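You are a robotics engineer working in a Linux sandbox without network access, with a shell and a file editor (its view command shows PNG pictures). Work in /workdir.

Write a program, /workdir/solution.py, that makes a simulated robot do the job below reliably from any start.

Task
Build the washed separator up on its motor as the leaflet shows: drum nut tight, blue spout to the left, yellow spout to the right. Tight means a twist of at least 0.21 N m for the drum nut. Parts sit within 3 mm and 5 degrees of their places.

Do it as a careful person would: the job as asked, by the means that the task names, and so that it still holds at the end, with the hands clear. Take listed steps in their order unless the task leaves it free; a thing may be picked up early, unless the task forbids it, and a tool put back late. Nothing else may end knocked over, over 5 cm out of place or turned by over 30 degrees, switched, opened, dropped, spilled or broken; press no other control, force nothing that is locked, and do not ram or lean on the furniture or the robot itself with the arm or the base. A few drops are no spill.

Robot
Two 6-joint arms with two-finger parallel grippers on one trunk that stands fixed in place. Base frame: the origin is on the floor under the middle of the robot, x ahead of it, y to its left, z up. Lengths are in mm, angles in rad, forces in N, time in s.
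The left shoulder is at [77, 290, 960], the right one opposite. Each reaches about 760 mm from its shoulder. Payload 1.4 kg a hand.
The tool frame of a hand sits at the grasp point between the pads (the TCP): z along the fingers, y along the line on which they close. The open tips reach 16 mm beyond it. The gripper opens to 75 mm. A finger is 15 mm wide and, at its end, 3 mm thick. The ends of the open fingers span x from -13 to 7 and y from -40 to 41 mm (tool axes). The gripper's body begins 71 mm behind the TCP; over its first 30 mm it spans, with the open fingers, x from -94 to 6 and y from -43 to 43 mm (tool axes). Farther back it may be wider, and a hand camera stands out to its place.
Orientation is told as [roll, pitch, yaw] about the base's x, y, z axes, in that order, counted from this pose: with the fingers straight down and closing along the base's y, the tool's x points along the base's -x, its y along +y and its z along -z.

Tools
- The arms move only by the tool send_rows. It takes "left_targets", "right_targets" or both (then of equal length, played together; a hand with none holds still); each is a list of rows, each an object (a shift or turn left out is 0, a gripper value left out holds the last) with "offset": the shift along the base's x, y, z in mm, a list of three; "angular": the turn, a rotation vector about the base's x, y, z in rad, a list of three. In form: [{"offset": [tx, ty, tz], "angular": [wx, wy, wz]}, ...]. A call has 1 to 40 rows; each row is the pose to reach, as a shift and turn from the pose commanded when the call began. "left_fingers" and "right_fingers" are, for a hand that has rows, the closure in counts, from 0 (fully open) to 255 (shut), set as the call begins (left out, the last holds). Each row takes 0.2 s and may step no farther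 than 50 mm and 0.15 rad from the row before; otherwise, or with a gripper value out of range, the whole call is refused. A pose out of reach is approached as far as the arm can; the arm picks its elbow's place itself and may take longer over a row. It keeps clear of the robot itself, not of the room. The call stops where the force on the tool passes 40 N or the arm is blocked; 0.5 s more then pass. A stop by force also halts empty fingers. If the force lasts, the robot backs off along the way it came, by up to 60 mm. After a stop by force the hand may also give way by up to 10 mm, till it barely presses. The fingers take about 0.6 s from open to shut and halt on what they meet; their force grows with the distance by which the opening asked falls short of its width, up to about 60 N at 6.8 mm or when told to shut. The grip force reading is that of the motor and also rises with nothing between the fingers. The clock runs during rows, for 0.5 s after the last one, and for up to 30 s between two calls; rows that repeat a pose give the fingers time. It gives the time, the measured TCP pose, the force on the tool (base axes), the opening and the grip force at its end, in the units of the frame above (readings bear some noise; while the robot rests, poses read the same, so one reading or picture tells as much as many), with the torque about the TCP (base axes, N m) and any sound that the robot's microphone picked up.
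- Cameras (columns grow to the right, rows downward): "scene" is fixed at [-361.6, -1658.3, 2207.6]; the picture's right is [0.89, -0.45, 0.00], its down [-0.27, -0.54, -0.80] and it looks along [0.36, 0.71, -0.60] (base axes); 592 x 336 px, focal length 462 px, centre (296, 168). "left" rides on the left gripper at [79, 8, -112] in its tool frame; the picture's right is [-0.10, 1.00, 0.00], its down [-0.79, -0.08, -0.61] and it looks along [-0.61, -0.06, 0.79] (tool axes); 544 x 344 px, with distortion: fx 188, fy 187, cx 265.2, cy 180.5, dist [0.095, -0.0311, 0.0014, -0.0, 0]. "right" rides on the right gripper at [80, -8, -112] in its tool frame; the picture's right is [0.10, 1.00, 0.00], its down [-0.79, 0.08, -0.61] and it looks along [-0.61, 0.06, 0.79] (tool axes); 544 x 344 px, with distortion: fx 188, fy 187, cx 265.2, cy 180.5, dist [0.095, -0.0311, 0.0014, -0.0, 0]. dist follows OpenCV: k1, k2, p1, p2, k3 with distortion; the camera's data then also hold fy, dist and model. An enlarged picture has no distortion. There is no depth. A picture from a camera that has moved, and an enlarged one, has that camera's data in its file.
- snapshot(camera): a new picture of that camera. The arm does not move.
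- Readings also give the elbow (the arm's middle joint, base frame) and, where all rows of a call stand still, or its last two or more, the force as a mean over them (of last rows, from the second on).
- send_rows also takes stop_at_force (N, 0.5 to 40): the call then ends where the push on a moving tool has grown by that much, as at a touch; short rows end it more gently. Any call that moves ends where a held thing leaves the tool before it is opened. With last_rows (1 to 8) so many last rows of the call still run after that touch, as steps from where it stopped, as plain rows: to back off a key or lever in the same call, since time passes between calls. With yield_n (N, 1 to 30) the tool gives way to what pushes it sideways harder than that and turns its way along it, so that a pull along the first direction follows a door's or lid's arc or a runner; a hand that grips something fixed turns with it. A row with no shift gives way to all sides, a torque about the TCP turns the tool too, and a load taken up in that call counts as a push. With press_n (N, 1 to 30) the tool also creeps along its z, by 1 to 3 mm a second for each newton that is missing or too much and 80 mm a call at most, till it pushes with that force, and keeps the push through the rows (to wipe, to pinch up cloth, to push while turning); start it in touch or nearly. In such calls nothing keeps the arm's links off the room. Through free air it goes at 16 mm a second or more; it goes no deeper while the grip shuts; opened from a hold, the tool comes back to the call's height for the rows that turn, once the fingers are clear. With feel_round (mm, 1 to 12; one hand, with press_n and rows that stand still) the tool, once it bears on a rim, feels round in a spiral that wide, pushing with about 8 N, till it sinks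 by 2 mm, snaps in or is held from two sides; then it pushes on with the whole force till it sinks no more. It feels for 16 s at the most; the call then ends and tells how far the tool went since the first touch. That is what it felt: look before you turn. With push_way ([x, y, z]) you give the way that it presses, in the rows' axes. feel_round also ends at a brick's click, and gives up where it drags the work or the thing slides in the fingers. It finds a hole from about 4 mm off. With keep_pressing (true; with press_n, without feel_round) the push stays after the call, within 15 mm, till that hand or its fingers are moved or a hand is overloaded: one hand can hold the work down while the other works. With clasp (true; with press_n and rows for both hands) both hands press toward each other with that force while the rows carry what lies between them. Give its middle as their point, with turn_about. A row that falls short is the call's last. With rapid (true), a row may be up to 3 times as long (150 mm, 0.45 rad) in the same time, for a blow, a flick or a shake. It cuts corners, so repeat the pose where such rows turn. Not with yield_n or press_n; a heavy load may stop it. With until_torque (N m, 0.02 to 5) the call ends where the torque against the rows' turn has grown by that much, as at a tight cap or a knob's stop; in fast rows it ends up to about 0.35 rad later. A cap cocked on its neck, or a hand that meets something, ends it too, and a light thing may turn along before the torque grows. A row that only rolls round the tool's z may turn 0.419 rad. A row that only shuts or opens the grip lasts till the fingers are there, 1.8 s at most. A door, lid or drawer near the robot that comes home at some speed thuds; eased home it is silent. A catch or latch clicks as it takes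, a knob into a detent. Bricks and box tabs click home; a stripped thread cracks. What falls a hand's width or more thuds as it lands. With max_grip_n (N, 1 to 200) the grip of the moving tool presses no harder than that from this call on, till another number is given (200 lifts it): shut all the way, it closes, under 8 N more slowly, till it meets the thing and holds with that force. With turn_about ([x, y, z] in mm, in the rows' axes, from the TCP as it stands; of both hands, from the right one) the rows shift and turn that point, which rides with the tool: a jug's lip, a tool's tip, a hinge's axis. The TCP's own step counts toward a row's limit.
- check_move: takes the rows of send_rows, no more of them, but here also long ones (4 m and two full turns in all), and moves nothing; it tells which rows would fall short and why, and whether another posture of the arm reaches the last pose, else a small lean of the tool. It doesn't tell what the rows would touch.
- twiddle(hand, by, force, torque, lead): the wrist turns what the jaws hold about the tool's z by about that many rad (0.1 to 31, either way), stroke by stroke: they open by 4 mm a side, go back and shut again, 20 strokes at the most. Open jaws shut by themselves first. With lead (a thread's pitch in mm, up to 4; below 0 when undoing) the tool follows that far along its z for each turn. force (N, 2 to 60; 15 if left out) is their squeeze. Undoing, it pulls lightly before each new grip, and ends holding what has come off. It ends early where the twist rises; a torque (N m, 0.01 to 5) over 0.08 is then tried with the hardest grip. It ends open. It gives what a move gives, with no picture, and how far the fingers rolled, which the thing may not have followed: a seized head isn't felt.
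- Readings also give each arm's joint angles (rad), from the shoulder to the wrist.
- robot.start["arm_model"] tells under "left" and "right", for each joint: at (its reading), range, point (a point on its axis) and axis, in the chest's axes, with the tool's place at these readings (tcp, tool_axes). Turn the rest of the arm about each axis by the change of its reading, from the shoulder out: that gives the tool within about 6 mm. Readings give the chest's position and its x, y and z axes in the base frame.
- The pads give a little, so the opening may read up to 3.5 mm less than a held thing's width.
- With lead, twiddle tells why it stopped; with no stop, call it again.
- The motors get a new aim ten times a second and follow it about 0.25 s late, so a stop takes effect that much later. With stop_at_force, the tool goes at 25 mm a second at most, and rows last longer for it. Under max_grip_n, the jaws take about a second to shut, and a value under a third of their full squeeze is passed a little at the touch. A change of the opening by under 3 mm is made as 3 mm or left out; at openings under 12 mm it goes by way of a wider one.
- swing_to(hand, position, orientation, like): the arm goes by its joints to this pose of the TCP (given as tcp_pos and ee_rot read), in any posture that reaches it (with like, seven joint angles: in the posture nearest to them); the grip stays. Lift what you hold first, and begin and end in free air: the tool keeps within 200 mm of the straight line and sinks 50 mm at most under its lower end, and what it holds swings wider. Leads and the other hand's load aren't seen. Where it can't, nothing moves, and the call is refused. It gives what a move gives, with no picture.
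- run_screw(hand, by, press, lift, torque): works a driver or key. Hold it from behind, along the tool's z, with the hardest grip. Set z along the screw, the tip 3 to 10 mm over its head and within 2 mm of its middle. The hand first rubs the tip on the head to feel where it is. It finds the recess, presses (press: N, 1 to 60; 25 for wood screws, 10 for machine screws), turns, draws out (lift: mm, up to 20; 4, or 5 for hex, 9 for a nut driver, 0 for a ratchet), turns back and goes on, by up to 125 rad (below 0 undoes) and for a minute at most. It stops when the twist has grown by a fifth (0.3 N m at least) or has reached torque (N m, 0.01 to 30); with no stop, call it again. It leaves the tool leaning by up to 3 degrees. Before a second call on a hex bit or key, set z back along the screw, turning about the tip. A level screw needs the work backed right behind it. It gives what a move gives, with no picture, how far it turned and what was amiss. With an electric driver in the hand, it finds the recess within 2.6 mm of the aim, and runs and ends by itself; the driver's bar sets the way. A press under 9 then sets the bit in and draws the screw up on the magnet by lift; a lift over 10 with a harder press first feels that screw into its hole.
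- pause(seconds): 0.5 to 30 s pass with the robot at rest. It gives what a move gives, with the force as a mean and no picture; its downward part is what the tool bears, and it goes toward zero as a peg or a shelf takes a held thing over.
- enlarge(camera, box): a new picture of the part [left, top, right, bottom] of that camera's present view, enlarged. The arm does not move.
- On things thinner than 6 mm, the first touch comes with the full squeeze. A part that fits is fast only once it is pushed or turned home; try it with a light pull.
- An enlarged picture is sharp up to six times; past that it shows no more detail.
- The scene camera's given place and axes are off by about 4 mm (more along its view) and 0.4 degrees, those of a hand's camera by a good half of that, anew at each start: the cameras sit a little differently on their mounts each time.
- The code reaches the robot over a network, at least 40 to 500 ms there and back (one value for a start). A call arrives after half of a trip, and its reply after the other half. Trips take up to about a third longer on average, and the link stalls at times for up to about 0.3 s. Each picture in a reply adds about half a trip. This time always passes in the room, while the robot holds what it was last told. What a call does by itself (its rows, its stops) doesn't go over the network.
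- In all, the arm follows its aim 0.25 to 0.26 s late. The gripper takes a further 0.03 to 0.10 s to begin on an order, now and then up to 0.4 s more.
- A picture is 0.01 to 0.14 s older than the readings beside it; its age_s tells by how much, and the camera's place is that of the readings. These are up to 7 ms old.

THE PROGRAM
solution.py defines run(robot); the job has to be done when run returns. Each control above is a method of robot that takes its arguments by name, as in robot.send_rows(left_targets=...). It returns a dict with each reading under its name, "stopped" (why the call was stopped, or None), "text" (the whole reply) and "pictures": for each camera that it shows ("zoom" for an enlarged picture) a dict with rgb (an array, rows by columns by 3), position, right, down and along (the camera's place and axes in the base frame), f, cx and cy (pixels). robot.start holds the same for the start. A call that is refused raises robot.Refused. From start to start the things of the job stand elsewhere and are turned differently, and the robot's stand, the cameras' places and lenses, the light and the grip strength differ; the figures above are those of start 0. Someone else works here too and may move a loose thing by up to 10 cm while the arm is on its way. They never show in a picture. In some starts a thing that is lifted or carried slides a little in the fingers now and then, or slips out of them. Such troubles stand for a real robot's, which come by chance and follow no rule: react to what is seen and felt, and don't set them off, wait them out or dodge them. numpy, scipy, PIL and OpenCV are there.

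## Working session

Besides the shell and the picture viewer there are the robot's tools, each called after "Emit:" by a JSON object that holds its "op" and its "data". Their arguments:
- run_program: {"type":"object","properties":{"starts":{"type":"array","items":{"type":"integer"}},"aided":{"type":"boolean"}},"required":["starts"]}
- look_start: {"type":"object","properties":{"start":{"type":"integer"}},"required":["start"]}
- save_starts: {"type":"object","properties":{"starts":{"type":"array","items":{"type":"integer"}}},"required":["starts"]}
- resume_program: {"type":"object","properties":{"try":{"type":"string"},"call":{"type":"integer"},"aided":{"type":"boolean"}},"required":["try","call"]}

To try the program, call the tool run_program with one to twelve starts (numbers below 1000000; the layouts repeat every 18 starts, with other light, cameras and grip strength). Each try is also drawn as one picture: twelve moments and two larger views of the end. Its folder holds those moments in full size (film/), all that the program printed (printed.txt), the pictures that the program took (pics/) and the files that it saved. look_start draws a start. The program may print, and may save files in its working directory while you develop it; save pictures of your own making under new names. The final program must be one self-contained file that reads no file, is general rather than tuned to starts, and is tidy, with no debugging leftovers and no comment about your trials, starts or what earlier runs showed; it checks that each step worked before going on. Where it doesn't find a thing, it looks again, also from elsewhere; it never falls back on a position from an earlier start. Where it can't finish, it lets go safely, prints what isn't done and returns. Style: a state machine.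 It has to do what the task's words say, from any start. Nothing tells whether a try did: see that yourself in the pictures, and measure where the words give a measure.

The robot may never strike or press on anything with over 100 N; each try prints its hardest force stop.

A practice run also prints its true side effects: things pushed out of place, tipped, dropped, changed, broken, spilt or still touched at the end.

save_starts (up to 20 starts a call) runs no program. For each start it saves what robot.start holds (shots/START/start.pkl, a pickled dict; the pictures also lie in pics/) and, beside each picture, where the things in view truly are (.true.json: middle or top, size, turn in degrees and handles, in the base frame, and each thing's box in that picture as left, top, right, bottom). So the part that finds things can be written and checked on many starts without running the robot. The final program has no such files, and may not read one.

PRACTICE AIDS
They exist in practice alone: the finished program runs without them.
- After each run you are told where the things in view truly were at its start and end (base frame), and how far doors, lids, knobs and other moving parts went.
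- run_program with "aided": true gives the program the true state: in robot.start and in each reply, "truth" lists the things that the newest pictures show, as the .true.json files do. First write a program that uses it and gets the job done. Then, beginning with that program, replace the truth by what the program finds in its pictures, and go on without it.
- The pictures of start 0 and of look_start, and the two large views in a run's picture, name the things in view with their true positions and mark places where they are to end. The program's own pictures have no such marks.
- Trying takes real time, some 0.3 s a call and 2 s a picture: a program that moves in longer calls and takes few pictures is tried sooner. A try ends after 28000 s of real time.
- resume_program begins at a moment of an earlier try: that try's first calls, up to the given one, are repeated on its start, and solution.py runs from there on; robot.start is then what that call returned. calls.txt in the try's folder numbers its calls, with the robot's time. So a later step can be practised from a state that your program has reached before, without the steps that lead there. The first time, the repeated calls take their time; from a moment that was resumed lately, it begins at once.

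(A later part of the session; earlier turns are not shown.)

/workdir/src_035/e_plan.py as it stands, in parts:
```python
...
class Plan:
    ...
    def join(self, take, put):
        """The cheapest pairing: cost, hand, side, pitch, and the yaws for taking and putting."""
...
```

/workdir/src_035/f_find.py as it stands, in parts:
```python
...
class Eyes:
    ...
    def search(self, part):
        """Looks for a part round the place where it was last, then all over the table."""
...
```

```bash
cd /workdir; for d in runs/03[2346]_*; do [ -f $d/log.txt ] && { echo $d; grep -B1 -A1 -E "s\]    ring \[" $d/log.txt | grep -v "^--" | grep -E "fit|ring" | grep -v STACK | cut -c1-170; }; done | awk '{ $1="";$2=""; print }' | cut -c1-150 | head -170
```

```text
 
 
 
 
 
 
 
 
 
 
 
 
 
  fit RING_OUTLINE sup 0.86 col 1.00 n 151 at [546.9 101.7 834.2] d [0.2 1.6 0.4] tilt [-0.1 1. ] sd [0.16 0.08 0.14]
  ring [0.15 1.63 1.38] 1.0 0.86 0.79
  == centre_ring rubber ring believed [546.9 101.7 834.2] true [545.0, 101.0, 838.0] z[835.0, 841.0] tilt 1 yaw -43.0
  fit RING_OUTLINE sup 0.96 col 1.00 n 151 at [545.3 101.2 834.4] d [-0. 1.6 0.6] tilt [-0.4 1. ] sd [0.15 0.04 0.19]
  ring [-0.02 1.6 1.61] 1.1 0.96 0.79
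  fit RING_OUTLINE sup 0.85 col 1.00 n 152 at [545.4 101.1 834.5] d [0. 1.6 0.6] tilt [-0.3 1.1] sd [0.16 0.05 0.12]
  ring [0.04 1.64 1.63] 1.1 0.85 0.78
  fit RING_OUTLINE sup 0.94 col 1.00 n 140 at [544.5 100.8 834.4] d [-1. 0.5 0.2] tilt [-1. 0.1] sd [0.24 0.06 0.26]
  ring [-1.01 0.51 1.24] 1.0 0.94 0.82
  == choose rubber ring believed [545.4 100.4 832.8] true [545.0, 100.0, 837.0] z[835.0, 839.0] tilt 0 yaw -43.0
 
  fit RING_OUTLINE sup 0.92 col 1.00 n 152 at [543. 100.3 834.8] d [-1.7 -0.5 0.5] tilt [-0.9 -0.8] sd [0.14 0.16 0.16]
  ring [-1.67 -0.47 1.49] 1.1 0.92 0.76
  == centre_ring rubber ring believed [543. 100.3 834.8] true [543.0, 99.0, 838.0] z[835.0, 841.0] tilt 1 yaw -68.0
  fit RING_OUTLINE sup 0.73 col 0.77 n 148 at [544.7 102.4 835.3] d [-0.7 2.3 0.9] tilt [0.2 0.8] sd [0.07 0.3 0.36]
  ring [-0.68 2.33 1.88] 0.8 0.73 0.9
  fit RING_OUTLINE sup 0.73 col 0.92 n 146 at [544.2 98.8 834.1] d [-1.2 -1.9 -0.4] tilt [-1.2 -0.6] sd [0.09 0.25 0.16]
  ring [-1.21 -1.86 0.58] 1.4 0.73 0.9
  fit RING_OUTLINE sup 0.80 col 1.00 n 134 at [544.5 100.6 834. ] d [-0.4 1.3 -0.4] tilt [-1.3 -0.2] sd [0.08 0.28 0.3 ]
  ring [-0.41 1.3 0.56] 1.3 0.8 0.79
  == choose rubber ring believed [544.3 100.2 833.7] true [545.0, 100.0, 837.0] z[835.0, 839.0] tilt 0 yaw -65.0
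 
  fit RING_OUTLINE sup 0.89 col 0.92 n 152 at [545.7 97.9 835.6] d [-1.2 -2.7 0.2] tilt [-0.4 -1.3] sd [0.14 0.15 0.15]
  ring [-1.16 -2.7 1.23] 1.4 0.89 0.82
  == centre_ring rubber ring believed [545.7 97.9 835.6] true [544.0, 97.0, 838.0] z[835.0, 841.0] tilt 1 yaw -63.0
  fit RING_OUTLINE sup 0.91 col 1.00 n 105 at [545. 96.1 835.1] d [-1.2 -3.4 0.1] tilt [-0.6 -1.3] sd [0.18 0.09 0.23]
  ring [-1.2 -3.36 1.06] 1.4 0.91 0.94
  fit RING_OUTLINE sup 0.94 col 0.92 n 138 at [545.4 95.8 835.4] d [-1. -3.3 0.4] tilt [-0.5 -1.6] sd [0.19 0.09 0.1 ]
  ring [-1.03 -3.33 1.39] 1.6 0.94 0.78
  fit RING_OUTLINE sup 0.80 col 1.00 n 152 at [546. 100. 834.7] d [-0.4 0.5 -0.5] tilt [-1.2 0.8] sd [0.22 0.11 0.2 ]
  ring [-0.43 0.53 0.46] 1.5 0.8 0.75
  == choose rubber ring believed [546.2 100.4 834.3] true [545.0, 100.0, 837.0] z[835.0, 839.0] tilt 0 yaw -65.0
 
  fit RING_OUTLINE sup 0.85 col 1.00 n 151 at [545.3 100.1 836.1] d [-0.3 0.8 0.4] tilt [-0.4 0.9] sd [0.15 0.1 0.13]
  ring [-0.26 0.85 1.4 ] 1.0 0.85 0.78
  == choose rubber ring believed [544.9 99.5 834.7] true [545.0, 101.0, 838.0] z[835.0, 840.0] tilt 1 yaw -38.0
 
  fit RING_OUTLINE sup 0.99 col 1.00 n 136 at [ 546.5 -199.6 835.2] d [1.6 0.9 0.5] tilt [1. 0.5] sd [0.2 0.04 0.21]
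  ring [1.64 0.87 1.54] 1.2 0.99 0.88
  == centre_ring rubber ring believed [ 546.5 -199.6 835.2] true [547.0, -199.0, 838.0] z[835.0, 841.0] tilt 1 yaw -61.0
  fit RING_OUTLINE sup 0.80 col 1.00 n 127 at [ 547.6 -199.1 835.1] d [1.7 0.8 0.4] tilt [0.7 0.7] sd [0.12 0.18 0.27]
  ring [1.67 0.82 1.42] 1.0 0.8 0.87
  fit RING_OUTLINE sup 0.72 col 1.00 n 150 at [ 547.2 -199.4 835. ] d [1.7 0.8 0.5] tilt [1. 0.5] sd [0.1 0.14 0.14]
  ring [1.66 0.8 1.5 ] 1.1 0.72 0.82
  fit RING_OUTLINE sup 0.85 col 1.00 n 125 at [ 545.8 -200.5 834.2] d [-0.1 -0. -0.2] tilt [-0.2 -0. ] sd [0.13 0.19 0.29]
  ring [-0.05 -0.03 0.84] 0.2 0.85 0.85
  == choose rubber ring believed [ 544.1 -199.8 834.7] true [545.0, -200.0, 837.0] z[835.0, 839.0] tilt 0 yaw -61.0
 
  fit RING_OUTLINE sup 0.89 col 0.92 n 152 at [546. 148.5 836.1] d [-1.1 -2.6 0.4] tilt [-0.2 -1.3] sd [0.13 0.14 0.14]
  ring [-1.07 -2.65 1.38] 1.3 0.89 0.85
  == centre_ring rubber ring believed [546. 148.5 836.1] true [544.0, 147.0, 838.0] z[835.0, 841.0] tilt 1 yaw -75.0
  fit RING_OUTLINE sup 0.86 col 1.00 n 116 at [546.3 145.9 836.2] d [-1.2 -3. 0.2] tilt [-0.5 -1. ] sd [0.25 0.07 0.4 ]
  ring [-1.2 -2.99 1.22] 1.1 0.86 0.91
  fit RING_OUTLINE sup 0.89 col 1.00 n 137 at [545.2 145.9 835.5] d [-1.2 -3. 0.4] tilt [-0.4 -1.2] sd [0.18 0.06 0.2 ]
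  ring [-1.19 -2.97 1.4 ] 1.3 0.89 0.88
  fit RING_OUTLINE sup 0.85 col 1.00 n 120 at [547.1 147. 836.3] d [-0.4 -1.7 0.1] tilt [-0.5 -0.8] sd [0.22 0.07 0.33]
  ring [-0.43 -1.71 1.11] 1.0 0.85 0.91
  == centre_ring rubber ring believed [547.1 147. 836.3] true [545.0, 148.0, 838.0] z[835.0, 841.0] tilt 1 yaw -76.0
  fit RING_OUTLINE sup 0.80 col 1.00 n 122 at [546.1 147.2 835.7] d [-0.3 -1.7 0.1] tilt [-0.6 -0.9] sd [0.25 0.09 0.32]
  ring [-0.32 -1.74 1.07] 1.1 0.8 0.86
  fit RING_OUTLINE sup 0.78 col 1.00 n 151 at [545.6 147. 835.3] d [-0.3 -1.7 0.4] tilt [-0.4 -1.2] sd [0.17 0.07 0.14]
  ring [-0.3 -1.71 1.4 ] 1.3 0.78 0.79
  fit RING_OUTLINE sup 0.82 col 0.92 n 124 at [544.8 149.3 835.7] d [-1.3 0.2 0.3] tilt [-1.4 0. ] sd [0.32 0.1 0.4 ]
  ring [-1.33 0.15 1.27] 1.4 0.82 0.83
  == choose rubber ring believed [545.3 149.6 834.4] true [545.0, 150.0, 837.0] z[835.0, 839.0] tilt 0 yaw -76.0
 
  fit RING_OUTLINE sup 0.94 col 1.00 n 151 at [495.8 151.1 834.5] d [ 0.1 0.3 -0.4] tilt [-0. 0.2] sd [0.1 0.19 0.17]
  ring [0.07 0.31 0.57] 0.2 0.94 0.76
  == choose rubber ring believed [495. 151. 833.7] true [495.0, 150.0, 837.0] z[835.0, 839.0] tilt 0 yaw -58.0
 
  fit RING_OUTLINE sup 0.89 col 1.00 n 152 at [546.6 100.1 834.9] d [ 0.2 0.7 -0.2] tilt [0.1 0. ] sd [0.15 0.11 0.14]
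  ring [0.17 0.72 0.8 ] 0.1 0.89 0.78
  == choose rubber ring believed [545.6 99.8 834.1] true [545.0, 101.0, 837.0] z[835.0, 839.0] tilt 0 yaw -38.0
 
  fit RING_OUTLINE sup 0.99 col 1.00 n 151 at [545.6 101.8 835.1] d [0.4 1.6 0.4] tilt [0.6 0.7] sd [0.14 0.15 0.15]
  ring [0.38 1.63 1.38] 1.0 0.99 0.74
  == centre_ring rubber ring believed [545.6 101.8 835.1] true [545.0, 102.0, 838.0] z[835.0, 840.0] tilt 1 yaw -53.0
  fit RING_OUTLINE sup 0.94 col 1.00 n 141 at [545.3 101.4 834.1] d [0.1 1.4 0.6] tilt [0.4 0.7] sd [0.17 0.05 0.23]
  ring [0.11 1.4 1.56] 0.8 0.94 0.88
  fit RING_OUTLINE sup 0.92 col 1.00 n 152 at [542.5 100.6 834.7] d [-2.5 1.2 1.4] tilt [-1.3 -0.4] sd [0.24 0.06 0.2 ]
  ring [-2.52 1.23 2.38] 1.4 0.92 0.79
  fit RING_OUTLINE sup 1.00 col 1.00 n 127 at [545. 99.9 834. ] d [0. 0.6 0. ] tilt [-0.1 -0.1] sd [0.2 0.06 0.25]
  ring [0.04 0.58 1.05] 0.1 1.0 0.87
  == choose rubber ring believed [544.7 100.1 833.3] true [545.0, 101.0, 837.0] z[835.0, 839.0] tilt 0 yaw -53.0
 
  fit RING_OUTLINE sup 0.96 col 1.00 n 151 at [547.5 100.7 836.5] d [0.7 1.6 0.5] tilt [0.5 1.2] sd [0.15 0.1 0.14]
  ring [0.72 1.58 1.51] 1.3 0.96 0.81
  == centre_ring rubber ring believed [547.5 100.7 836.5] true [546.0, 101.0, 838.0] z[835.0, 841.0] tilt 1 yaw -34.0
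  fit RING_OUTLINE sup 0.92 col 1.00 n 143 at [546.1 99.9 834. ] d [1.2 1.5 0.2] tilt [0.1 1.2] sd [0.15 0.08 0.23]
  ring [1.15 1.5 1.16] 1.2 0.92 0.76
  fit RING_OUTLINE sup 0.86 col 1.00 n 147 at [546.5 100.4 834.1] d [1.2 1.5 0.4] tilt [0.2 1.3] sd [0.15 0.08 0.15]
  ring [1.16 1.47 1.42] 1.3 0.86 0.76
  fit RING_OUTLINE sup 0.89 col 1.00 n 126 at [545.4 98.5 834.1] d [-0.1 -0.2 -0.1] tilt [-0.3 -0.2] sd [0.22 0.1 0.28]
  ring [-0.13 -0.16 0.88] 0.3 0.89 0.76
  == choose rubber ring believed [545.8 99.6 834.2] true [545.0, 100.0, 837.0] z[835.0, 839.0] tilt 0 yaw -33.0
 
  fit RING_OUTLINE sup 0.97 col 1.00 n 152 at [546.9 150.2 835.3] d [ 1.7 -0.5 0.4] tilt [ 1.3 -0.5] sd [0.13 0.14 0.14]
  ring [ 1.75 -0.49 1.39] 1.4 0.97 0.82
  == centre_ring rubber ring believed [546.9 150.2 835.3] true [547.0, 149.0, 838.0] z[835.0, 841.0] tilt 1 yaw -76.0
  fit RING_OUTLINE sup 0.70 col 1.00 n 152 at [546.6 149. 834.1] d [ 1.5 0.3 -0.3] tilt [-1.1 1.2] sd [0.04 0.23 0.24]
  ring [1.52 0.31 0.73] 1.7 0.7 0.9
  fit RING_OUTLINE sup 0.95 col 1.00 n 141 at [546.9 148.5 834.5] d [ 1.6 -1.3 0.2] tilt [ 0.5 -0.7] sd [0.05 0.21 0.12]
  ring [ 1.61 -1.28 1.16] 0.9 0.95 0.8
  fit RING_OUTLINE sup 0.73 col 1.00 n 151 at [545.3 151. 834.3] d [ 0.3 1.4 -0.3] tilt [-0.9 0.6] sd [0.05 0.24 0.23]
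  ring [0.26 1.4 0.72] 1.1 0.73 0.78
  == choose rubber ring believed [545.3 149.9 833.7] true [545.0, 150.0, 837.0] z[835.0, 839.0] tilt 0 yaw -78.0
 
  fit RING_OUTLINE sup 0.88 col 1.00 n 152 at [495.4 147.9 835.2] d [-0.2 -1.7 0.3] tilt [-0.2 -1.1] sd [0.1 0.18 0.15]
  ring [-0.17 -1.68 1.34] 1.1 0.88 0.74
  == centre_ring rubber ring believed [495.4 147.9 835.2] true [495.0, 148.0, 838.0] z[835.0, 841.0] tilt 1 yaw -47.0
  fit RING_OUTLINE sup 0.97 col 1.00 n 143 at [495.5 147.2 834. ] d [-0. -2.2 0.1] tilt [-0.3 -1.3] sd [0.18 0.05 0.22]
  ring [-0.05 -2.22 1.11] 1.4 0.97 0.85
  fit RING_OUTLINE sup 0.84 col 1.00 n 149 at [495.4 147.1 834.3] d [-0. -2.2 0.4] tilt [-0. -1.5] sd [0.17 0.05 0.12]
  ring [-0.01 -2.17 1.38] 1.5 0.84 0.78
  fit RING_OUTLINE sup 1.00 col 1.00 n 138 at [495.6 149.4 833.7] d [ 0.2 0.1 -0.5] tilt [-0.1 0. ] sd [0.2 0.06 0.23]
  ring [0.16 0.05 0.52] 0.1 1.0 0.81
  == choose rubber ring believed [494.8 149.7 833.9] true [495.0, 150.0, 837.0] z[835.0, 839.0] tilt 0 yaw -47.0
 
  fit RING_OUTLINE sup 0.95 col 0.85 n 157 at [543.5 99.2 835.8] d [-1.6 -1.2 0.6] tilt [-0.8 -0.9] sd [0.11 0.16 0.12]
  ring [-1.56 -1.16 1.65] 1.2 0.95 0.76
  == centre_ring rubber ring believed [543.5 99.2 835.8] true [544.0, 99.0, 838.0] z[835.0, 841.0] tilt 1 yaw -71.0
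  fit RING_OUTLINE sup 0.72 col 0.75 n 132 at [544.5 101.6 835.3] d [-1.2 1.7 0.8] tilt [-0.3 0.9] sd [0.2 0.29 0.51]
  ring [-1.24 1.66 1.76] 1.0 0.72 0.92
  fit RING_OUTLINE sup 0.72 col 0.83 n 147 at [543.5 101.6 835.1] d [-1.4 1.8 0.8] tilt [-0.4 1.3] sd [0.18 0.31 0.32]
  ring [-1.37 1.76 1.82] 1.4 0.72 0.9
  fit RING_OUTLINE sup 0.72 col 0.08 n 122 at [544. 101.2 834.9] d [-1.3 1.7 0.3] tilt [ 0.2 -0.3] sd [0.3 0.42 0.66]
  ring [-1.29 1.7 1.34] 0.3 0.72 0.9
  == centre_ring rubber ring believed [544. 101.2 834.9] true [535.0, 94.0, 839.0] z[824.0, 854.0] tilt 18 yaw -69.0
  fit RING_OUTLINE sup 0.29 col 0.54 n 139 at [543.3 98.2 834.4] d [-1.3 -0.8 -0. ] tilt [-0.5 0.3] sd [0.4 0.2 0.48]
  ring [-1.28 -0.79 0.95] 0.6 0.29 0.82
  fit RING_OUTLINE sup 0.45 col 0.62 n 157 at [549.8 101.2 834.8] d [5.2 2.4 0.3] tilt [-0.8 -0. ] sd [0.37 0.22 0.22]
  ring [5.21 2.42 1.3 ] 0.8 0.45 0.73
  fit RING_OUTLINE sup 0.34 col 0.54 n 140 at [543.4 99.5 834.2] d [-1.6 -0.5 -0.1] tilt [-0.1 -0.3] sd [0.35 0.2 0.43]
  ring [-1.64 -0.54 0.88] 0.3 0.34 0.86
  fit RING_OUTLINE sup 0.60 col 0.31 n 127 at [542.6 100.6 834.9] d [-2. 0.9 0.3] tilt [0.2 0. ] sd [0.41 0.22 0.57]
  ring [-2.03 0.89 1.3 ] 0.2 0.6 0.91
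```

```bash
cd /workdir; cat src/f_find.py; cat mk2.py; cat mock.py | head -80
```

```text
# ---------------------------------------------------------------- looking for things

class Eyes:
    """Finds and measures things with the hands' cameras, and learns the arms' errors from them."""
    # Where to look over the table from: bearing (toward the other arm), reach, height and pitch.
    POSTS = ((0.5, 390, 1010, 0.25), (0.6, 270, 990, -0.05), (-0.35, 270, 990, -0.05), (-0.4, 400, 1010, 0.3),
             (0.05, 430, 990, 0.3), (0.95, 360, 1000, 0.15), (-0.85, 350, 1000, 0.15))
    REST = (-0.6, 300, 1030, 0.3)
    SURE = 0.72

    def __init__(self, scene):
        self.scene, self.calibration, self.arms = scene, scene.calibration, scene.arms
        self.motor_views = []
        self.support_marks = []

    def travel(self, arm, pos, rot, opening=None, part=None):
        """Takes the hand to a pose by a clear way, with the other arm at rest."""
        for other in self.arms.values():
            if other is not arm:
                self.rest(other)
        self.go(arm, arm.joints(pos, rot), opening, part)

    def go(self, arm, goal, opening=None, part=None):
        if joint_room(goal) < 0:
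            raise Trouble('a pose is out of reach')
        for _ in range(3):
            early = opening is not None and all(self.scene.gaps(arm_spheres(arm, arm.posture.q, width)).min() > 10
                                                for width in np.linspace(arm.opening, opening, 4))
            path = self.scene.route(arm, goal, max(arm.opening, opening if early else 0), part)
            stopped = arm.follow(path, opening=opening if early else None)
            if not stopped or norm(chain(goal)[0] - chain(arm.posture.q)[0]) < 6:
                return arm.grip(opening) if opening is not None and not early else None
            if part is not None and arm.opening < part.kind.grip.width - 5:
                break
        raise Trouble('the arm was stopped: %s' % stopped)

    def rise(self, arm, height, part=None):
        """Takes the hand straight up, by as much of this height as is in reach and clear."""
        pos, rot = arm.pose()
        heights = np.linspace(0, max(height, 0), 25)
        path = arm.joints(pos + heights[:, None] * UP, rot)
        gaps = self.scene.clearances(arm, path, arm.opening, part)
        heights = heights[np.cumprod((joint_room(path) > 0) & (gaps > min(gaps[0] - 4, 12))) > 0]
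        if len(heights) and heights[-1] > 2:
            arm.move(pos + heights[-1] * UP, rot, 50)

    def post_pose(self, arm, post):
        heading, reach, height, pitch = post
        yaw = -np.sign(arm.foot[1]) * heading
        pos = arm.foot * FLAT + about(2, yaw) @ [reach, 0, height]
        options = attitude(yaw, pitch + np.arange(0, 0.6, 0.04))
        return pos, options[np.argmax(joint_room(arm.joints(pos, options)) > 0.08)]

    def rest(self, arm):
        pos, rot = self.post_pose(arm, self.REST)
        if norm(arm.pose()[0] - pos) > 60:
            self.go(arm, arm.joints(pos, rot))

    def overlook(self, arm, post):
        self.travel(arm, *self.post_pose(arm, post), opening=Arm.WIDEST)
        return arm.look()

    def face(self, arm, point, distance, yaw=0.0, pitch=0.2, above=0.25, opening=None):
        """Brings the camera this far from the point, as near to the wanted attitude as there is room for."""
        yaws, pitches, distances = (a.ravel() for a in np.meshgrid(
            np.arange(-1.2, 1.21, 0.15), np.arange(-0.2, 1.01, 0.1), distance + np.array([0, 35, 80, 140, 220])))
        rot = attitude(bearing(point - arm.foot) + yaws, pitches)
        eye = self.calibration.mount(arm.name)[0]
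        sight = about(1, above) @ unit([0, 0, -16] - eye)
        pos = point - distances[:, None] * (rot @ sight) - rot @ eye
        costs = (self.scene.pose_costs(arm, pos, rot, opening or arm.opening) + 2 * (yaws - yaw) ** 2
                 + 3 * (pitches - pitch) ** 2 + (distances - distance) / 100)
        if not np.isfinite(costs.min()):
            raise Trouble('there is no place to look from')
        self.travel(arm, pos[costs.argmin()], rot[costs.argmin()], opening)

    def examine(self, arm, guess, leeway, but=None):
        """An enlarged picture of a body, with room for a spout's tube, and the fit to it."""
        points = frame_points(guess, 5 + 2 * leeway[0])
        if but is not None and but.kind.tube:
            points = np.vstack([points, guess.pos + grid([125, 125, 0], 125)[1::2]])
        view = arm.look(points)
        return view, match(view, guess, leeway, self.scene.bodies(but))

    def vantages(self, point, distance, above):
        """Brings one camera after the other to look at the point from several sides, and yields its arm."""
        arms = sorted(self.arms.values(), key=lambda arm: norm(point - arm.foot))
        for arm, yaw in [(arm, yaw) for yaws in ((0, 0.5), (-0.5,)) for arm in arms for yaw in yaws]:
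            try:
                self.face(arm, point, distance, yaw, 0.15, above)
            except Trouble:
                continue
            yield arm

    def sight_tube(self, part, view, slight):
        """How far a spout's tube is turned from where it is thought to be. More than a slight turn
        is believed only where two views agree on it."""
        body, tube, others = part.body, part.kind.tube, self.scene.bodies(part)
        sights = (self.examine(arm, body, (2.5, 2.5, 2.5, 0.02), part)
                  for arm in self.vantages(body.pos + body.rot @ [70, 0, 15], 260, 0.3))
        seen = []
        for view, fit in itertools.chain([(view, body)], sights):
            turned = tube.turn_in(view, Body(fit.shape, fit.pos, body.rot), others, 0.5)
            if turned is not None:
                if abs(turned) < slight or any(abs(turned - other) < slight for other in seen):
                    return turned
                seen.append(turned)
        if not seen:
            raise Trouble('the tube of the %s is not to be seen' % part.kind.name)
        return min(seen, key=abs)

    def learn(self):
        """Solves the calibration anew and moves the known things with it."""
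        self.calibration.solve()
        scene = self.scene
        for part in [scene.motor] + scene.parts:
            if part.placed:
                part.body.pos = scene.motor.body.point(part.seat) + part.offset
            elif part.body is not None and part.landmark is not None:
                part.body.pos = self.calibration.place(part.landmark, part.height)
        for body, (landmark, height) in zip(scene.supports, self.support_marks):
            body.pos = self.calibration.place(landmark, height)

    def orient(self, arm):
        """Sights the spouts, which stand out by their colour, while the camera may still be many degrees off."""
        spouts = [part for part in self.scene.parts if part.kind.tube]
        places = grid([330, 700, 0], 7) + [470, 0, self.calibration.table]
        for post in self.POSTS:
            view = self.overlook(arm, post)
            pos, rot = arm.pose()
            eye, axes, found = view.eye, view.axes, []
            for error in np.array([0, -4, 4, -8, 8, -12, 12]) * DEG:
                tilt = turn(error * rot[:, 1])
                view.eye, view.axes = pos + tilt @ (eye - pos), tilt @ axes
                for part in spouts:
                    for _, place in seek(view, part.kind.shape, places, 1):
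                        fit = match(view, Body(part.kind.shape, place), (5, 5, 12, 0.05))
                        found.append((fit.support * min(fit.count, 120), part,
                                      Body(fit.shape, eye + (fit.pos - view.eye) @ tilt, tilt.T @ fit.rot)))
            for _, part, guess in sorted(found, key=lambda entry: -entry[0])[:2]:
                close, fit = self.examine(arm, guess, (3, 3, 8, 0.03))
                if fit.support > 0.85 and fit.count > 150:
                    self.calibration.add(arm.name, close, fit, self.calibration.new_landmark(fit.pos), 0)
                    self.calibration.solve(4)
                    return self.learn()
        raise Trouble('no spout is to be seen')

    def study_motor(self, arm):
        """Sights the motor from several sides, and the fingertips against it."""
        motor = self.scene.motor
        for distance, yaw, pitch in ((300, 0.6, 0.25), (280, 0, 0.7), (290, -0.6, 0.35)):
            self.face(arm, motor.body.point(60), distance, yaw, pitch, 0.3)
            view, fit = self.examine(arm, motor.body, (8, 8, 6, 0.02), motor)
            if fit.support > self.SURE:
                self.calibration.add(arm.name, view, fit, motor.landmark, 0)
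                self.motor_views.append((view, fit))
                self.learn()
        for yaw in (0, 0.4, -0.4):
            self.face(arm, motor.body.point(90), 230, yaw, 0.3, 0, opening=36)
            if sight_fingers(arm) == 2:
                break
        self.learn()

    def read_motor_turn(self):
        angles = np.arange(-30, 30.1, 0.25) * DEG
        scores = sum(lug_scores(view, fit, angles) for view, fit in self.motor_views)
        self.scene.motor.body.rot = about(2, angles[np.argmax(scores)])

    def places_for(self, kind, height):
        """Where on the table a part of this kind may be, given what is known to stand there."""
        places = grid([330, 800, 0], np.clip(kind.shape.radius / 7, 3, 6)) + [470, 0, self.calibration.table + height]
        places = places[np.min([norm((places - arm.foot) * FLAT) for arm in self.arms.values()], 0) < 740]
        for body in self.scene.bodies():
            places = places[norm((places - body.pos) * FLAT) > 0.8 * (min(body.shape.radius, 60) + kind.shape.radius)]
        return places

    def recognise(self, arm, view, parts, heights=None):
        """Seeks the parts in a whole view, and takes a closer look at what seems to be one."""
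        for kind in dict.fromkeys(part.kind for part in parts):
            missing = [part for part in parts if part.kind is kind and part.body is None]
            arm.refresh(view)
            found = []
            for height in (heights or [kind.rest]) if missing else ():
                for _, place in seek(view, kind.shape, self.places_for(kind, height), len(missing) + 3):
                    fit = Fit(view, Body(kind.shape, place), (4, 4, 3, 0.015), self.scene.bodies(), 2.5)
                    if fit.support > 0.45 and view.sees(frame_points(fit, 0)).mean() > 0.65:
                        found.append((fit, height))
            found.sort(key=lambda entry: -entry[0].support * entry[0].colour)
            misses = 0
            for rough, height in found:
                if missing and misses < 2 and all(
                        norm((rough.pos - body.pos) * FLAT) > kind.shape.radius for body in self.scene.bodies()):
                    if self.confirm(arm, missing[0], Body(kind.shape, rough.pos), height):
                        missing.pop(0)
                    else:
                        misses += 1

    def confirm(self, arm, part, guess, height):
        kind = part.kind
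        view, fit = self.examine(arm, guess, (3, 3, 4, 0.015), part)
        if fit.support < self.SURE or fit.colour < 0.35 or abs(fit.measured.pos[2] - self.calibration.table - height) > 18:
            return False
        heading = kind.tube.turn_in(view, Body(kind.shape, fit.pos), self.scene.bodies(part)) if kind.tube else 0
        if heading is None:
            return False
        part.body, part.height = Body(kind.shape, fit.pos, about(2, heading)), height
        part.landmark = self.calibration.new_landmark(fit.pos)
        self.calibration.add(arm.name, view, fit, part.landmark, height)
        if height == kind.rest and kind in SUPPORTS and self.scene.unknown_height:
            self.scene.supports.append(Body(SUPPORTS[kind], fit.pos))
            self.support_marks.append((part.landmark, height))
        self.learn()
        return True

    def sweep(self, parts, heights=None):
        """Looks over the table from one post after another till the parts are found."""
        for posts in (self.POSTS[:2], self.POSTS[2:4], self.POSTS[4:]):
            for hand in reversed(HANDS):
                for post in posts:
                    if any(part.body is None for part in parts):
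                        self.recognise(self.arms[hand], self.overlook(self.arms[hand], post), parts, heights)

    def search(self, part):
        """Looks for a part round the place where it was last, then all over the table."""
        heights = list(dict.fromkeys([0, part.kind.rest, BOARD_TOP]))
        if part.last_seen is not None:
            point = part.last_seen * FLAT + self.calibration.table * UP
            arm = min(self.arms.values(), key=lambda arm: norm(point - arm.foot))
            for yaw in (0, 0.6, -0.6):
                if part.body is None:
                    self.face(arm, point, 320, yaw, 0.1, 0.3, Arm.WIDEST)
                    self.recognise(arm, arm.look(), [part], heights)
        self.sweep([part], heights)

    def survey(self):
        """Finds the motor and, as far as they are to be seen, all parts."""
        scene = self.scene
        for arm in self.arms.values():
            self.orient(arm)
        self.sweep([scene.motor])
        if scene.motor.body is None:
            raise Trouble('the motor is not to be seen')
        for hand in reversed(HANDS):
            self.study_motor(self.arms[hand])
        self.read_motor_turn()
        self.sweep(sorted(scene.parts, key=lambda part: (part.kind.shape.colour in ('pale', 'black', 'brass'),
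                                                         -part.kind.shape.radius)))
        self.lay_out()

    def lay_out(self):
        """Works out the rack's rails and the stretch of the table that things have stood on."""
        scene = self.scene
        scene.unknown_height = 0.0
        pegs = np.array([body.pos[:2] for body in scene.supports if body.shape is not STAND]).reshape(-1, 2)
        steps = (pegs[:, None] - pegs).reshape(-1, 2)
        steps = steps[(norm(steps) > 70) & (norm(steps) < 105)]
        heading = np.angle(np.exp(4j * bearing(steps)).sum()) / 4
        for body in scene.supports:
            if body.shape is BOARD:
                scene.rails = carried(RAILS, body.pos, about(2, heading))
        places = grid([330, 800, 0], 20)[:, :2] + [470, 0]
        scene.area = places[Delaunay([body.pos[:2] for body in scene.bodies()]).find_simplex(places) >= 0]
exec(open('/workdir/mock.py').read().split("if __name__")[0])
for d in ('034_start40','034_start39'):
  for nm in ('spout','chamber','float','bowl','plug'):
    f=sorted(glob.glob(f'runs/{d}/s/*_check_{nm}.pkl'))[-1]; n=int(os.path.basename(f)[:4])
    r,j=load(f,f'runs/{d}/v/{n+1:04d}.pkl'); r.w=0
    for p in [j.scene.motor]+j.scene.parts: p.offset=np.zeros(3)
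    j.step(); print(nm,j.state,j.part.offset)
    f=sorted(glob.glob(f'runs/{d}/s/*_align_{nm}.pkl'))[-1]; n=int(os.path.basename(f)[:4])
    r,j=load(f,f'runs/{d}/v/{n+1:04d}.pkl'); r.w=j.arm.opening
    for p in [j.scene.motor]+j.scene.parts: p.offset=np.zeros(3)
    for _ in range(4): j.step()
    print(nm,j.state,r.n)
exec(open('/workdir/lib.py').read())
sol.log=lambda *a: print(*a)
class Fake:
    class Refused(Exception): pass
    truth=None
    def __init__(s): s.n=0; s.stop=None
    def send_rows(s,**k):
        s.n+=1; r={'stopped':None,'text':''}
        for h,a in s.job.arms.items():
            pos,rot,_,_=chain(a.commanded); op=a.opening
            if h+'_targets' in k:
                rows=k[h+'_targets']
                prev=np.zeros(3)
                for x in rows: assert norm(np.array(x['offset'])-prev)<50; prev=np.array(x['offset'])
                t=rows[-1]
                if 'until_torque' in k and s.stop: t=rows[min(s.stop.pop(0),len(rows)-1)]; r['stopped']='the torque grew' if t is not rows[-1] else None
                pos=pos+t['offset']; rot=turn(t['angular'])@rot
                if h+'_fingers' in k: op=max(75*(1-k[h+'_fingers']/255),s.w)
            r.update({h+'_tcp_pos':pos+a.foot,h+'_ee_rot':Rotation.from_matrix(rot).as_euler('xyz'),h+'_opening':op,h+'_contact_force':[0,0,0],h+'_moment':[0,0,0]})
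        return r
def load(f,v):
    r=Fake(); j=undump(f,r); r.job=j
    for p in j.scene.parts: p.nudges=0
    view=undump(v)[0]; Arm.look=lambda s,p=None:view
    return r,j
if __name__=='__main__':
    r,j=load(glob.glob('runs/033_start30/s/*_check_ring.pkl')[0],'runs/033_start30/v/0143.pkl'); r.w=69; j.state='check_ring'
    for _ in range(4): j.step(); print(j.state,r.n)
    r,j=load(sorted(glob.glob('runs/033_start24/s/*_turn_nut_nut.pkl'))[-4],'runs/033_start24/v/0442.pkl'); r.w=30.2
    j.twist,j.stops=0.42,0; r.stop=[8,99,12,11,2]
    while j.state=='turn_nut': j.step(); print(j.state,r.n)
```

```bash
cd /workdir; cat runs/035_start106/printed.txt | head -40; grep -n -E "dividing|TROUBLE|axis|at mouth|inserted|felt" runs/034_start52/log.txt | awk '/plan dividing/{p=1} p' | head -70 | cut -c1-200
```

```text
Trouble in state insert: the dividing disc does not go in
Trouble in state carry: a pose is out of reach
Trouble in state seat: the dividing disc does not go home
Trouble in state seat: the yellow spout does not go home
Trouble in state carry: a pose is out of reach
Trouble in state check: the float is off the middle
Trouble in state check: the float is off the middle
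Trouble in state check: the milk bowl is off the middle
The separator is built.
451:[271 433s] plan dividing disc right 0 (15, 52) (45, 52) 2.4 
452:[271 433s] == approach dividing disc believed [ 572.8 -186.4  748.6] true [572.0, -186.0, 763.0] z[750.0, 777.0] tilt 0 yaw -92.0
458:[276 444s] == grasp dividing disc believed [ 571.7 -186.9  749. ] true [572.0, -186.0, 763.0] z[750.0, 777.0] tilt 0 yaw -92.0
462:[279 450s] == carry dividing disc believed [ 572.6 -186.4  780. ] true [573.0, -186.0, 794.0] z[781.0, 808.0] tilt 0 yaw -92.0
464:[280 454s] == align dividing disc believed [547.8 149.6 921.7] true [548.0, 150.0, 936.0] z[922.0, 950.0] tilt 0 yaw -63.0
466:[282 454s]    held dividing disc 0.95 [-0.22  0.07  0.13] [-0.67 -0.13]
468:[282 454s]    axis [ 1.34  1.45 -0.09]
469:[282 454s] == insert dividing disc believed [548.6 150.6 922.2] true [548.0, 150.0, 936.0] z[922.0, 950.0] tilt 0 yaw -63.0
474:[285 459s]    at mouth [0.12 0.03 1.63]
476:[286 461s]    inserted 22.0 [2.74 2.46 9.45]
479:[288 464s]    at mouth [0.27 0.03 2.24]
481:[289 465s]    inserted 22.0 [2.78 2.96 9.66]
484:[291 468s]    at mouth [ 0.04 -0.39 -1.77]
486:[292 470s]    inserted 22.0 [ 4.53  5.14 10.87]
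489:[294 473s]    at mouth [-0.57 -0.55 -0.18]
491:[295 474s]    inserted 22.0 [2.59 2.45 6.43]
494:[297 477s]    at mouth [-0.14 -0.92 -0.71]
496:[298 479s]    inserted 22.0 [3.31 2.65 9.65]
498:[299 481s]    at mouth [ 0.49 -0.11 -2.13]
500:[300 482s]    inserted 22.0 [2.36 2.3  8.86]
503:[302 485s]    at mouth [-0.43 -0.01 -1.82]
505:[303 487s]    inserted 22.0 [2.51 3.21 9.34]
509:[306 491s]    at mouth [-0.11 -0.42 -0.98]
511:[307 493s]    inserted 22.0 [0.6  0.65 5.36]
516:[311 498s]    at mouth [0.49 0.24 0.69]
518:[312 500s]    inserted 22.0 [ 4.35  4.01 11.  ]
519:[312 500s] TROUBLE the dividing disc does not go in
520:[312 500s] == recover dividing disc believed [555.7 160.5 886.8] true [556.0, 160.0, 901.0] z[887.0, 915.0] tilt 1 yaw -62.0
522:[313 502s] == carry dividing disc believed [556.2 161.8 919.2] true [556.0, 162.0, 932.0] z[918.0, 947.0] tilt 1 yaw -62.0
524:[314 503s] == align dividing disc believed [553.3 156.8 921.1] true [554.0, 156.0, 936.0] z[922.0, 949.0] tilt 0 yaw -68.0
526:[316 503s]    held dividing disc 0.91 [-0.12 -0.03  0.16] [ 0.07 -0.05]
528:[316 503s]    axis [ 1.73  1.72 -0.1 ]
529:[316 503s] == insert dividing disc believed [554.3 157.5 921.9] true [554.0, 156.0, 936.0] z[922.0, 949.0] tilt 0 yaw -68.0
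535:[320 510s]    at mouth [-0.37  0.01 -0.17]
537:[321 512s]    inserted 22.0 [3.21 4.18 9.63]
539:[322 514s]    at mouth [ 0.13  0.64 -0.08]
541:[323 515s]    inserted 22.0 [-1.11 -0.12 -0.13]
542:[323 515s] == seat dividing disc believed [543.8 150.1 875.3] true [545.0, 150.0, 889.0] z[875.0, 903.0] tilt 1 yaw -68.0
544:[324 517s]    inserted 0 [-0.56 -0.45  2.48]
545:[324 517s] == release dividing disc believed [544.5 149.9 856. ] true [545.0, 151.0, 871.0] z[857.0, 884.0] tilt 0 yaw -68.0
548:[326 520s] == check dividing disc believed [545.1 150.3 853.5] true [545.0, 150.0, 868.0] z[855.0, 882.0] tilt 0 yaw -68.0
551:[327 520s]    sits dividing disc [-0.84 -0.21  0.97] 0.4 0.0 0.93 247
552:[327 520s] == choose dividing disc believed [545.4 150.3 853.6] true [545.0, 150.0, 868.0] z[855.0, 882.0] tilt 0 yaw -68.0
571:[338 544s]    axis [ 0.52 -0.37 -1.35]
580:[344 553s]    at mouth [-0.1   0.1   0.09]
582:[345 555s]    inserted 14.5 [-0.18 -0.85 -1.81]
585:[346 557s]    inserted -2.0 [ 0.87 -0.84  2.88]
615:[363 581s]    axis [ 0.44 -0.56 -1.01]
627:[372 593s]    at mouth [-0.78  0.67 -0.33]
629:[373 595s]    inserted 7 [ 0.91 -0.33  1.95]
632:[374 596s]    inserted 7 [ 0.91 -0.33  1.95]
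847:[520 933s]    axis [ 0.45 -1.21 -1.05]
858:[528 945s]    at mouth [ 2.1  -0.38  4.28]
860:[529 946s]    inserted -2.0 [ 2.09 -1.    7.59]
863:[531 949s]    at mouth [0.23 0.04 1.81]
865:[532 951s]    inserted -2.0 [ 0.56 -0.18  3.91]
868:[533 952s]    inserted -2.0 [ 0.45 -0.12  3.91]
872:[535 955s]    inserted -1.0 [0.61 0.3  1.32]
900:[549 981s]    axis [ 1.8  -0.33 -1.01]
909:[555 990s]    at mouth [ 0.08  0.21 -1.14]
911:[556 992s]    inserted -1.5 [1.08 0.51 2.07]
914:[557 993s]    inserted -2.0 [1.17 0.8  2.27]
919:[560 997s]    inserted -1.0 [ 0.5  -0.54  1.45]
948:[576 1027s]    axis [ 2.36 -0.07 -0.22]
959:[584 1038s]    at mouth [ 1.03  0.27 -0.61]
961:[585 1040s]    inserted -1.5 [ 2.01 -0.26  2.77]
964:[586 1041s]    inserted -2.0 [ 1.91 -0.23  3.17]
971:[591 1047s]    inserted -1.0 [ 1.2  -0.04  1.77]
997:[604 1068s]    axis [ 2.17 -0.39  0.68]
1005:[609 1075s]    at mouth [0.58 0.19 1.17]
```

```bash
cd /workdir; cat > pk.py <<'E'
import glob,re
for f in sorted(glob.glob('runs/03[1-4]_*/log.txt')):
    cur=None; plan=''
    for l in open(f):
        if '] plan ' in l: plan=l.split('] plan ')[1].strip()
        m=re.search(r'\] == (\w+) ',l)
        if m:
            if cur is not None and len(cur)>1: print(f.split('/')[1],plan,'|',len(cur),m.group(1),' '.join(cur)[:200])
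            cur=[] if m.group(1)=='insert' else None
        if cur is not None and 'inserted' in l: cur.append(re.sub(r'\s+',' ',l.split('inserted')[1].split('[')[1].strip()))
E
python3 pk.py; cat runs/035_start108/printed.txt
```

```text
033_start23 milk bowl left 1 (67, 25) (0, 25) 1.2 | 2 seat 1.89 -1.12 5.96] 0.35 -0.42 -0.01]
033_start24 drum nut left 0 (-45, 24) (-22, 24) 1.0 | 2 seat 1.64 -1.24 5.02] 2.51 -1.37 1.81]
033_start24 milk plug left 0 (-60, 40) (-22, 40) 1.7 | 3 seat 1.61 -0.89 6.7 ] 1.53 -1.04 7.24] 2.6 -1.36 1.85]
033_start24 milk plug left 0 (-22, 44) (-22, 44) 1.8 | 3 seat 0.47 -1.12 6.25] 2.26 -1.71 6.2 ] 0.82 -0.24 0. ]
033_start26 cone disc left 0 (-53, 48) (-15, 48) 2.1 | 2 seat 5.22 -1.89 9.6 ] -0.02 0.33 -2.43]
033_start27 cone disc right 0 (-15, 24) (22, 24) 1.0 | 2 seat 0.85 0.25 7.28] 1.36 0.88 0.11]
033_start27 dividing disc right 0 (-15, 24) (22, 24) 1.1 | 2 seat 0.6 0.09 8.3 ] 0.88 0.42 4.42]
033_start28 dividing disc right 0 (15, 48) (45, 48) 2.0 | 8 seat 4.72 4.57 10.07] 2.7 2.41 7.9 ] 4.74 4.61 10.78] 4.51 4.8 10.74] 3.68 4.14 9.87] 2.62 3.31 8.87] 2.88 4.15 10.32] 0.52 0.43 3.64]
033_start31 cone disc right 0 (15, 44) (37, 44) 1.9 | 3 seat 1.15 1.42 5.49] 1.29 2.45 7.4 ] 0.03 -0.84 -2.58]
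033_start31 dividing disc right 0 (7, 48) (37, 48) 2.0 | 2 seat 2.69 2.57 7.63] 0.32 0.35 4.24]
033_start32 rubber ring right -1 (7, 48) (30, 48) 3.3 | 3 seat 1.52 0.72 6.89] -0.78 -0.34 4.97] -1.54 0.57 0.53]
033_start32 dividing disc right 0 (-8, 52) (45, 52) 2.6 | 2 seat 4.52 4.77 8.93] 1.18 1.18 4.09]
033_start33 cone disc left 0 (-30, 40) (-22, 40) 1.7 | 2 seat 4.11 -2.15 8.39] 0.16 -0.7 3.42]
033_start33 cone disc right 0 (-8, 48) (37, 48) 2.1 | 2 seat 3.67 3.12 9.78] -0.64 -0.76 2.04]
033_start43 cone disc right 0 (22, 48) (37, 48) 2.2 | 9 seat 1.76 1.74 7.47] 3.24 2.31 7.77] 2.29 1.46 4.59] 0.26 1.43 9.05] 2.52 2.26 7.62] 2.25 1.46 8.37] 2.36 1.55 7.12] 2.06 1.45 7.69] 0.86 0.58 1.8 ]
034_start36 cone disc right 0 (-8, 44) (37, 44) 2.1 | 7 seat 2.6 1.73 7.14] 3.58 2.98 6.86] 2.72 2.39 8.32] 1.69 0.74 6.3 ] 2.49 3.37 7.75] 3.21 2.89 8.79] -0.15 0.14 1.35]
034_start36 dividing disc right 0 (0, 48) (37, 48) 2.0 | 2 seat 3.41 4. 9.13] 0.43 0.91 3.42]
034_start36 milk bowl left -1 (0, 33) (-45, 33) 1.5 | 9 recover 0.93 0.18 8.05] 1.33 -0.04 7.75] 0.53 0.26 7.71] 1.22 -0.51 7.34] 1.53 -0.54 7.62] 1.35 -0.39 7.35] 1.41 0. 8.01] 1.52 0.4 7.39] 0.42 0.06 7.59]
034_start36 milk bowl left -1 (0, 33) (-45, 33) 1.5 | 9 recover 0.78 -0.58 6.81] 1.46 -0.84 6.73] 3.25 -1. 6.83] 1.64 -0.79 6.54] 1.09 -0.49 7. ] 1.61 -0.97 6.61] 1.25 -0.8 6.87] 1.87 -0.69 6.83] 3.09 -1.36 6.7 ]
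034_start37 cone disc left 0 (-30, 40) (-22, 40) 1.7 | 2 seat 3.95 -1.37 8.68] 0.57 -0.25 2.59]
034_start38 cone disc right 0 (7, 44) (37, 44) 1.8 | 3 seat 2.64 2.8 6.68] 1.64 1.47 6.82] 1.1 0.81 1.28]
034_start38 cone disc right 0 (0, 44) (37, 44) 1.9 | 2 seat 1.76 3.11 6.1 ] 1.71 3.23 3.16]
034_start38 dividing disc right 0 (7, 48) (37, 48) 2.0 | 2 seat 6.62 5.89 10.15] -0.58 -0.55 -0.36]
034_start38 drum nut left 0 (-38, 24) (-22, 24) 1.0 | 3 seat 1.13 -0.76 5.51] 0.5 -0.14 5.25] -0.1 -0.1 2.28]
034_start39 cone disc right 0 (15, 44) (37, 44) 1.9 | 2 seat 1.97 1.87 7.55] 0.92 0.85 4.1 ]
034_start39 dividing disc right 0 (7, 48) (37, 48) 2.0 | 8 seat 3.38 3.59 9.87] 0.19 0.31 5.59] 3.94 4.17 11.02] 4.2 2.85 9.07] 4.1 3.16 9.85] 3.3 2.74 9.39] 4.05 2.98 9.53] 1.45 0.89 2.5 ]
034_start44 cone disc left 0 (-53, 48) (-15, 48) 2.2 | 2 seat 3.76 -0.74 7.96] 0.79 -0.77 1.2 ]
034_start44 cone disc right 0 (-15, 48) (45, 48) 2.6 | 2 seat 3.93 2.43 7.74] 0.23 -0.48 0.88]
034_start46 dividing disc right 0 (15, 48) (45, 48) 2.0 | 2 seat 3.28 3.05 8.78] 0.12 0.37 1.29]
034_start47 cone disc right 0 (-8, 44) (37, 44) 1.9 | 2 seat 2.27 2.16 6.91] 0.34 0.65 0.59]
034_start47 cone disc right 0 (22, 44) (37, 44) 2.0 | 2 seat 1.13 1.27 6.82] 0.71 0.72 3.25]
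034_start47 dividing disc right 0 (7, 48) (37, 48) 2.0 | 2 seat 3.06 2.6 8.92] -0.18 0. 4.3 ]
034_start48 cone disc right 0 (22, 44) (37, 44) 2.0 | 2 seat 1.67 1.73 6.69] 1.25 1.4 4.2 ]
034_start48 dividing disc right 0 (7, 48) (37, 48) 2.0 | 2 seat 3.75 3.65 8.03] -0.42 -0.23 -1.69]
034_start48 milk plug left 0 (-68, 44) (-22, 44) 1.9 | 2 seat -0.37 -0.04 6.12] 1. -0.38 -2.42]
034_start51 cone disc right 0 (30, 48) (37, 48) 2.2 | 7 seat 2.3 2.03 8.15] 1.23 0.4 6.81] 3.48 2.95 10.42] 0.53 1.41 6.42] 3.75 2.67 9.84] 3.97 2.45 10.28] -1.66 -1.43 -4.31]
034_start51 dividing disc right 0 (7, 48) (37, 48) 2.0 | 2 seat 4.51 3.37 9.86] -0.24 -0.76 1.63]
034_start52 cone disc left 0 (-22, 44) (-15, 44) 2.0 | 4 seat 3.93 -1.61 7.57] 3.72 -0.75 6.66] 1.98 -0.98 7.48] 1.9 -0.09 2.83]
034_start52 dividing disc right 0 (15, 52) (45, 52) 2.4 | 9 recover 2.74 2.46 9.45] 2.78 2.96 9.66] 4.53 5.14 10.87] 2.59 2.45 6.43] 3.31 2.65 9.65] 2.36 2.3 8.86] 2.51 3.21 9.34] 0.6 0.65 5.36] 4.35 4.01 11. ]
034_start52 dividing disc right 0 (15, 52) (45, 52) 2.4 | 2 seat 3.21 4.18 9.63] -1.11 -0.12 -0.13]
034_start52 blue spout left 1 (14, 16) (20, 16) 1.0 | 2 seat 2.09 -1. 7.59] 0.56 -0.18 3.91]
034_start53 dividing disc right 0 (15, 48) (45, 48) 2.0 | 6 seat 4.03 5.44 8.51] 1.53 2.21 6.98] 2.69 3.13 8.44] 2.45 2.79 8.09] 2.36 3.18 9.11] 0.84 1.15 3.98]
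Trouble in state insert: the cone disc does not go in
Trouble in state carry: the arm was stopped: stopped in row 6 (left hand): the held thing left the tool; the commanded pose is now the measured one
Trouble in state carry: the arm was stopped: stopped in row 5 (left hand): the held thing left the tool; the commanded pose is now the measured one
Trouble in state check: the float is off the middle
Trouble in state check: the milk plug is off the middle
The separator is built.
```

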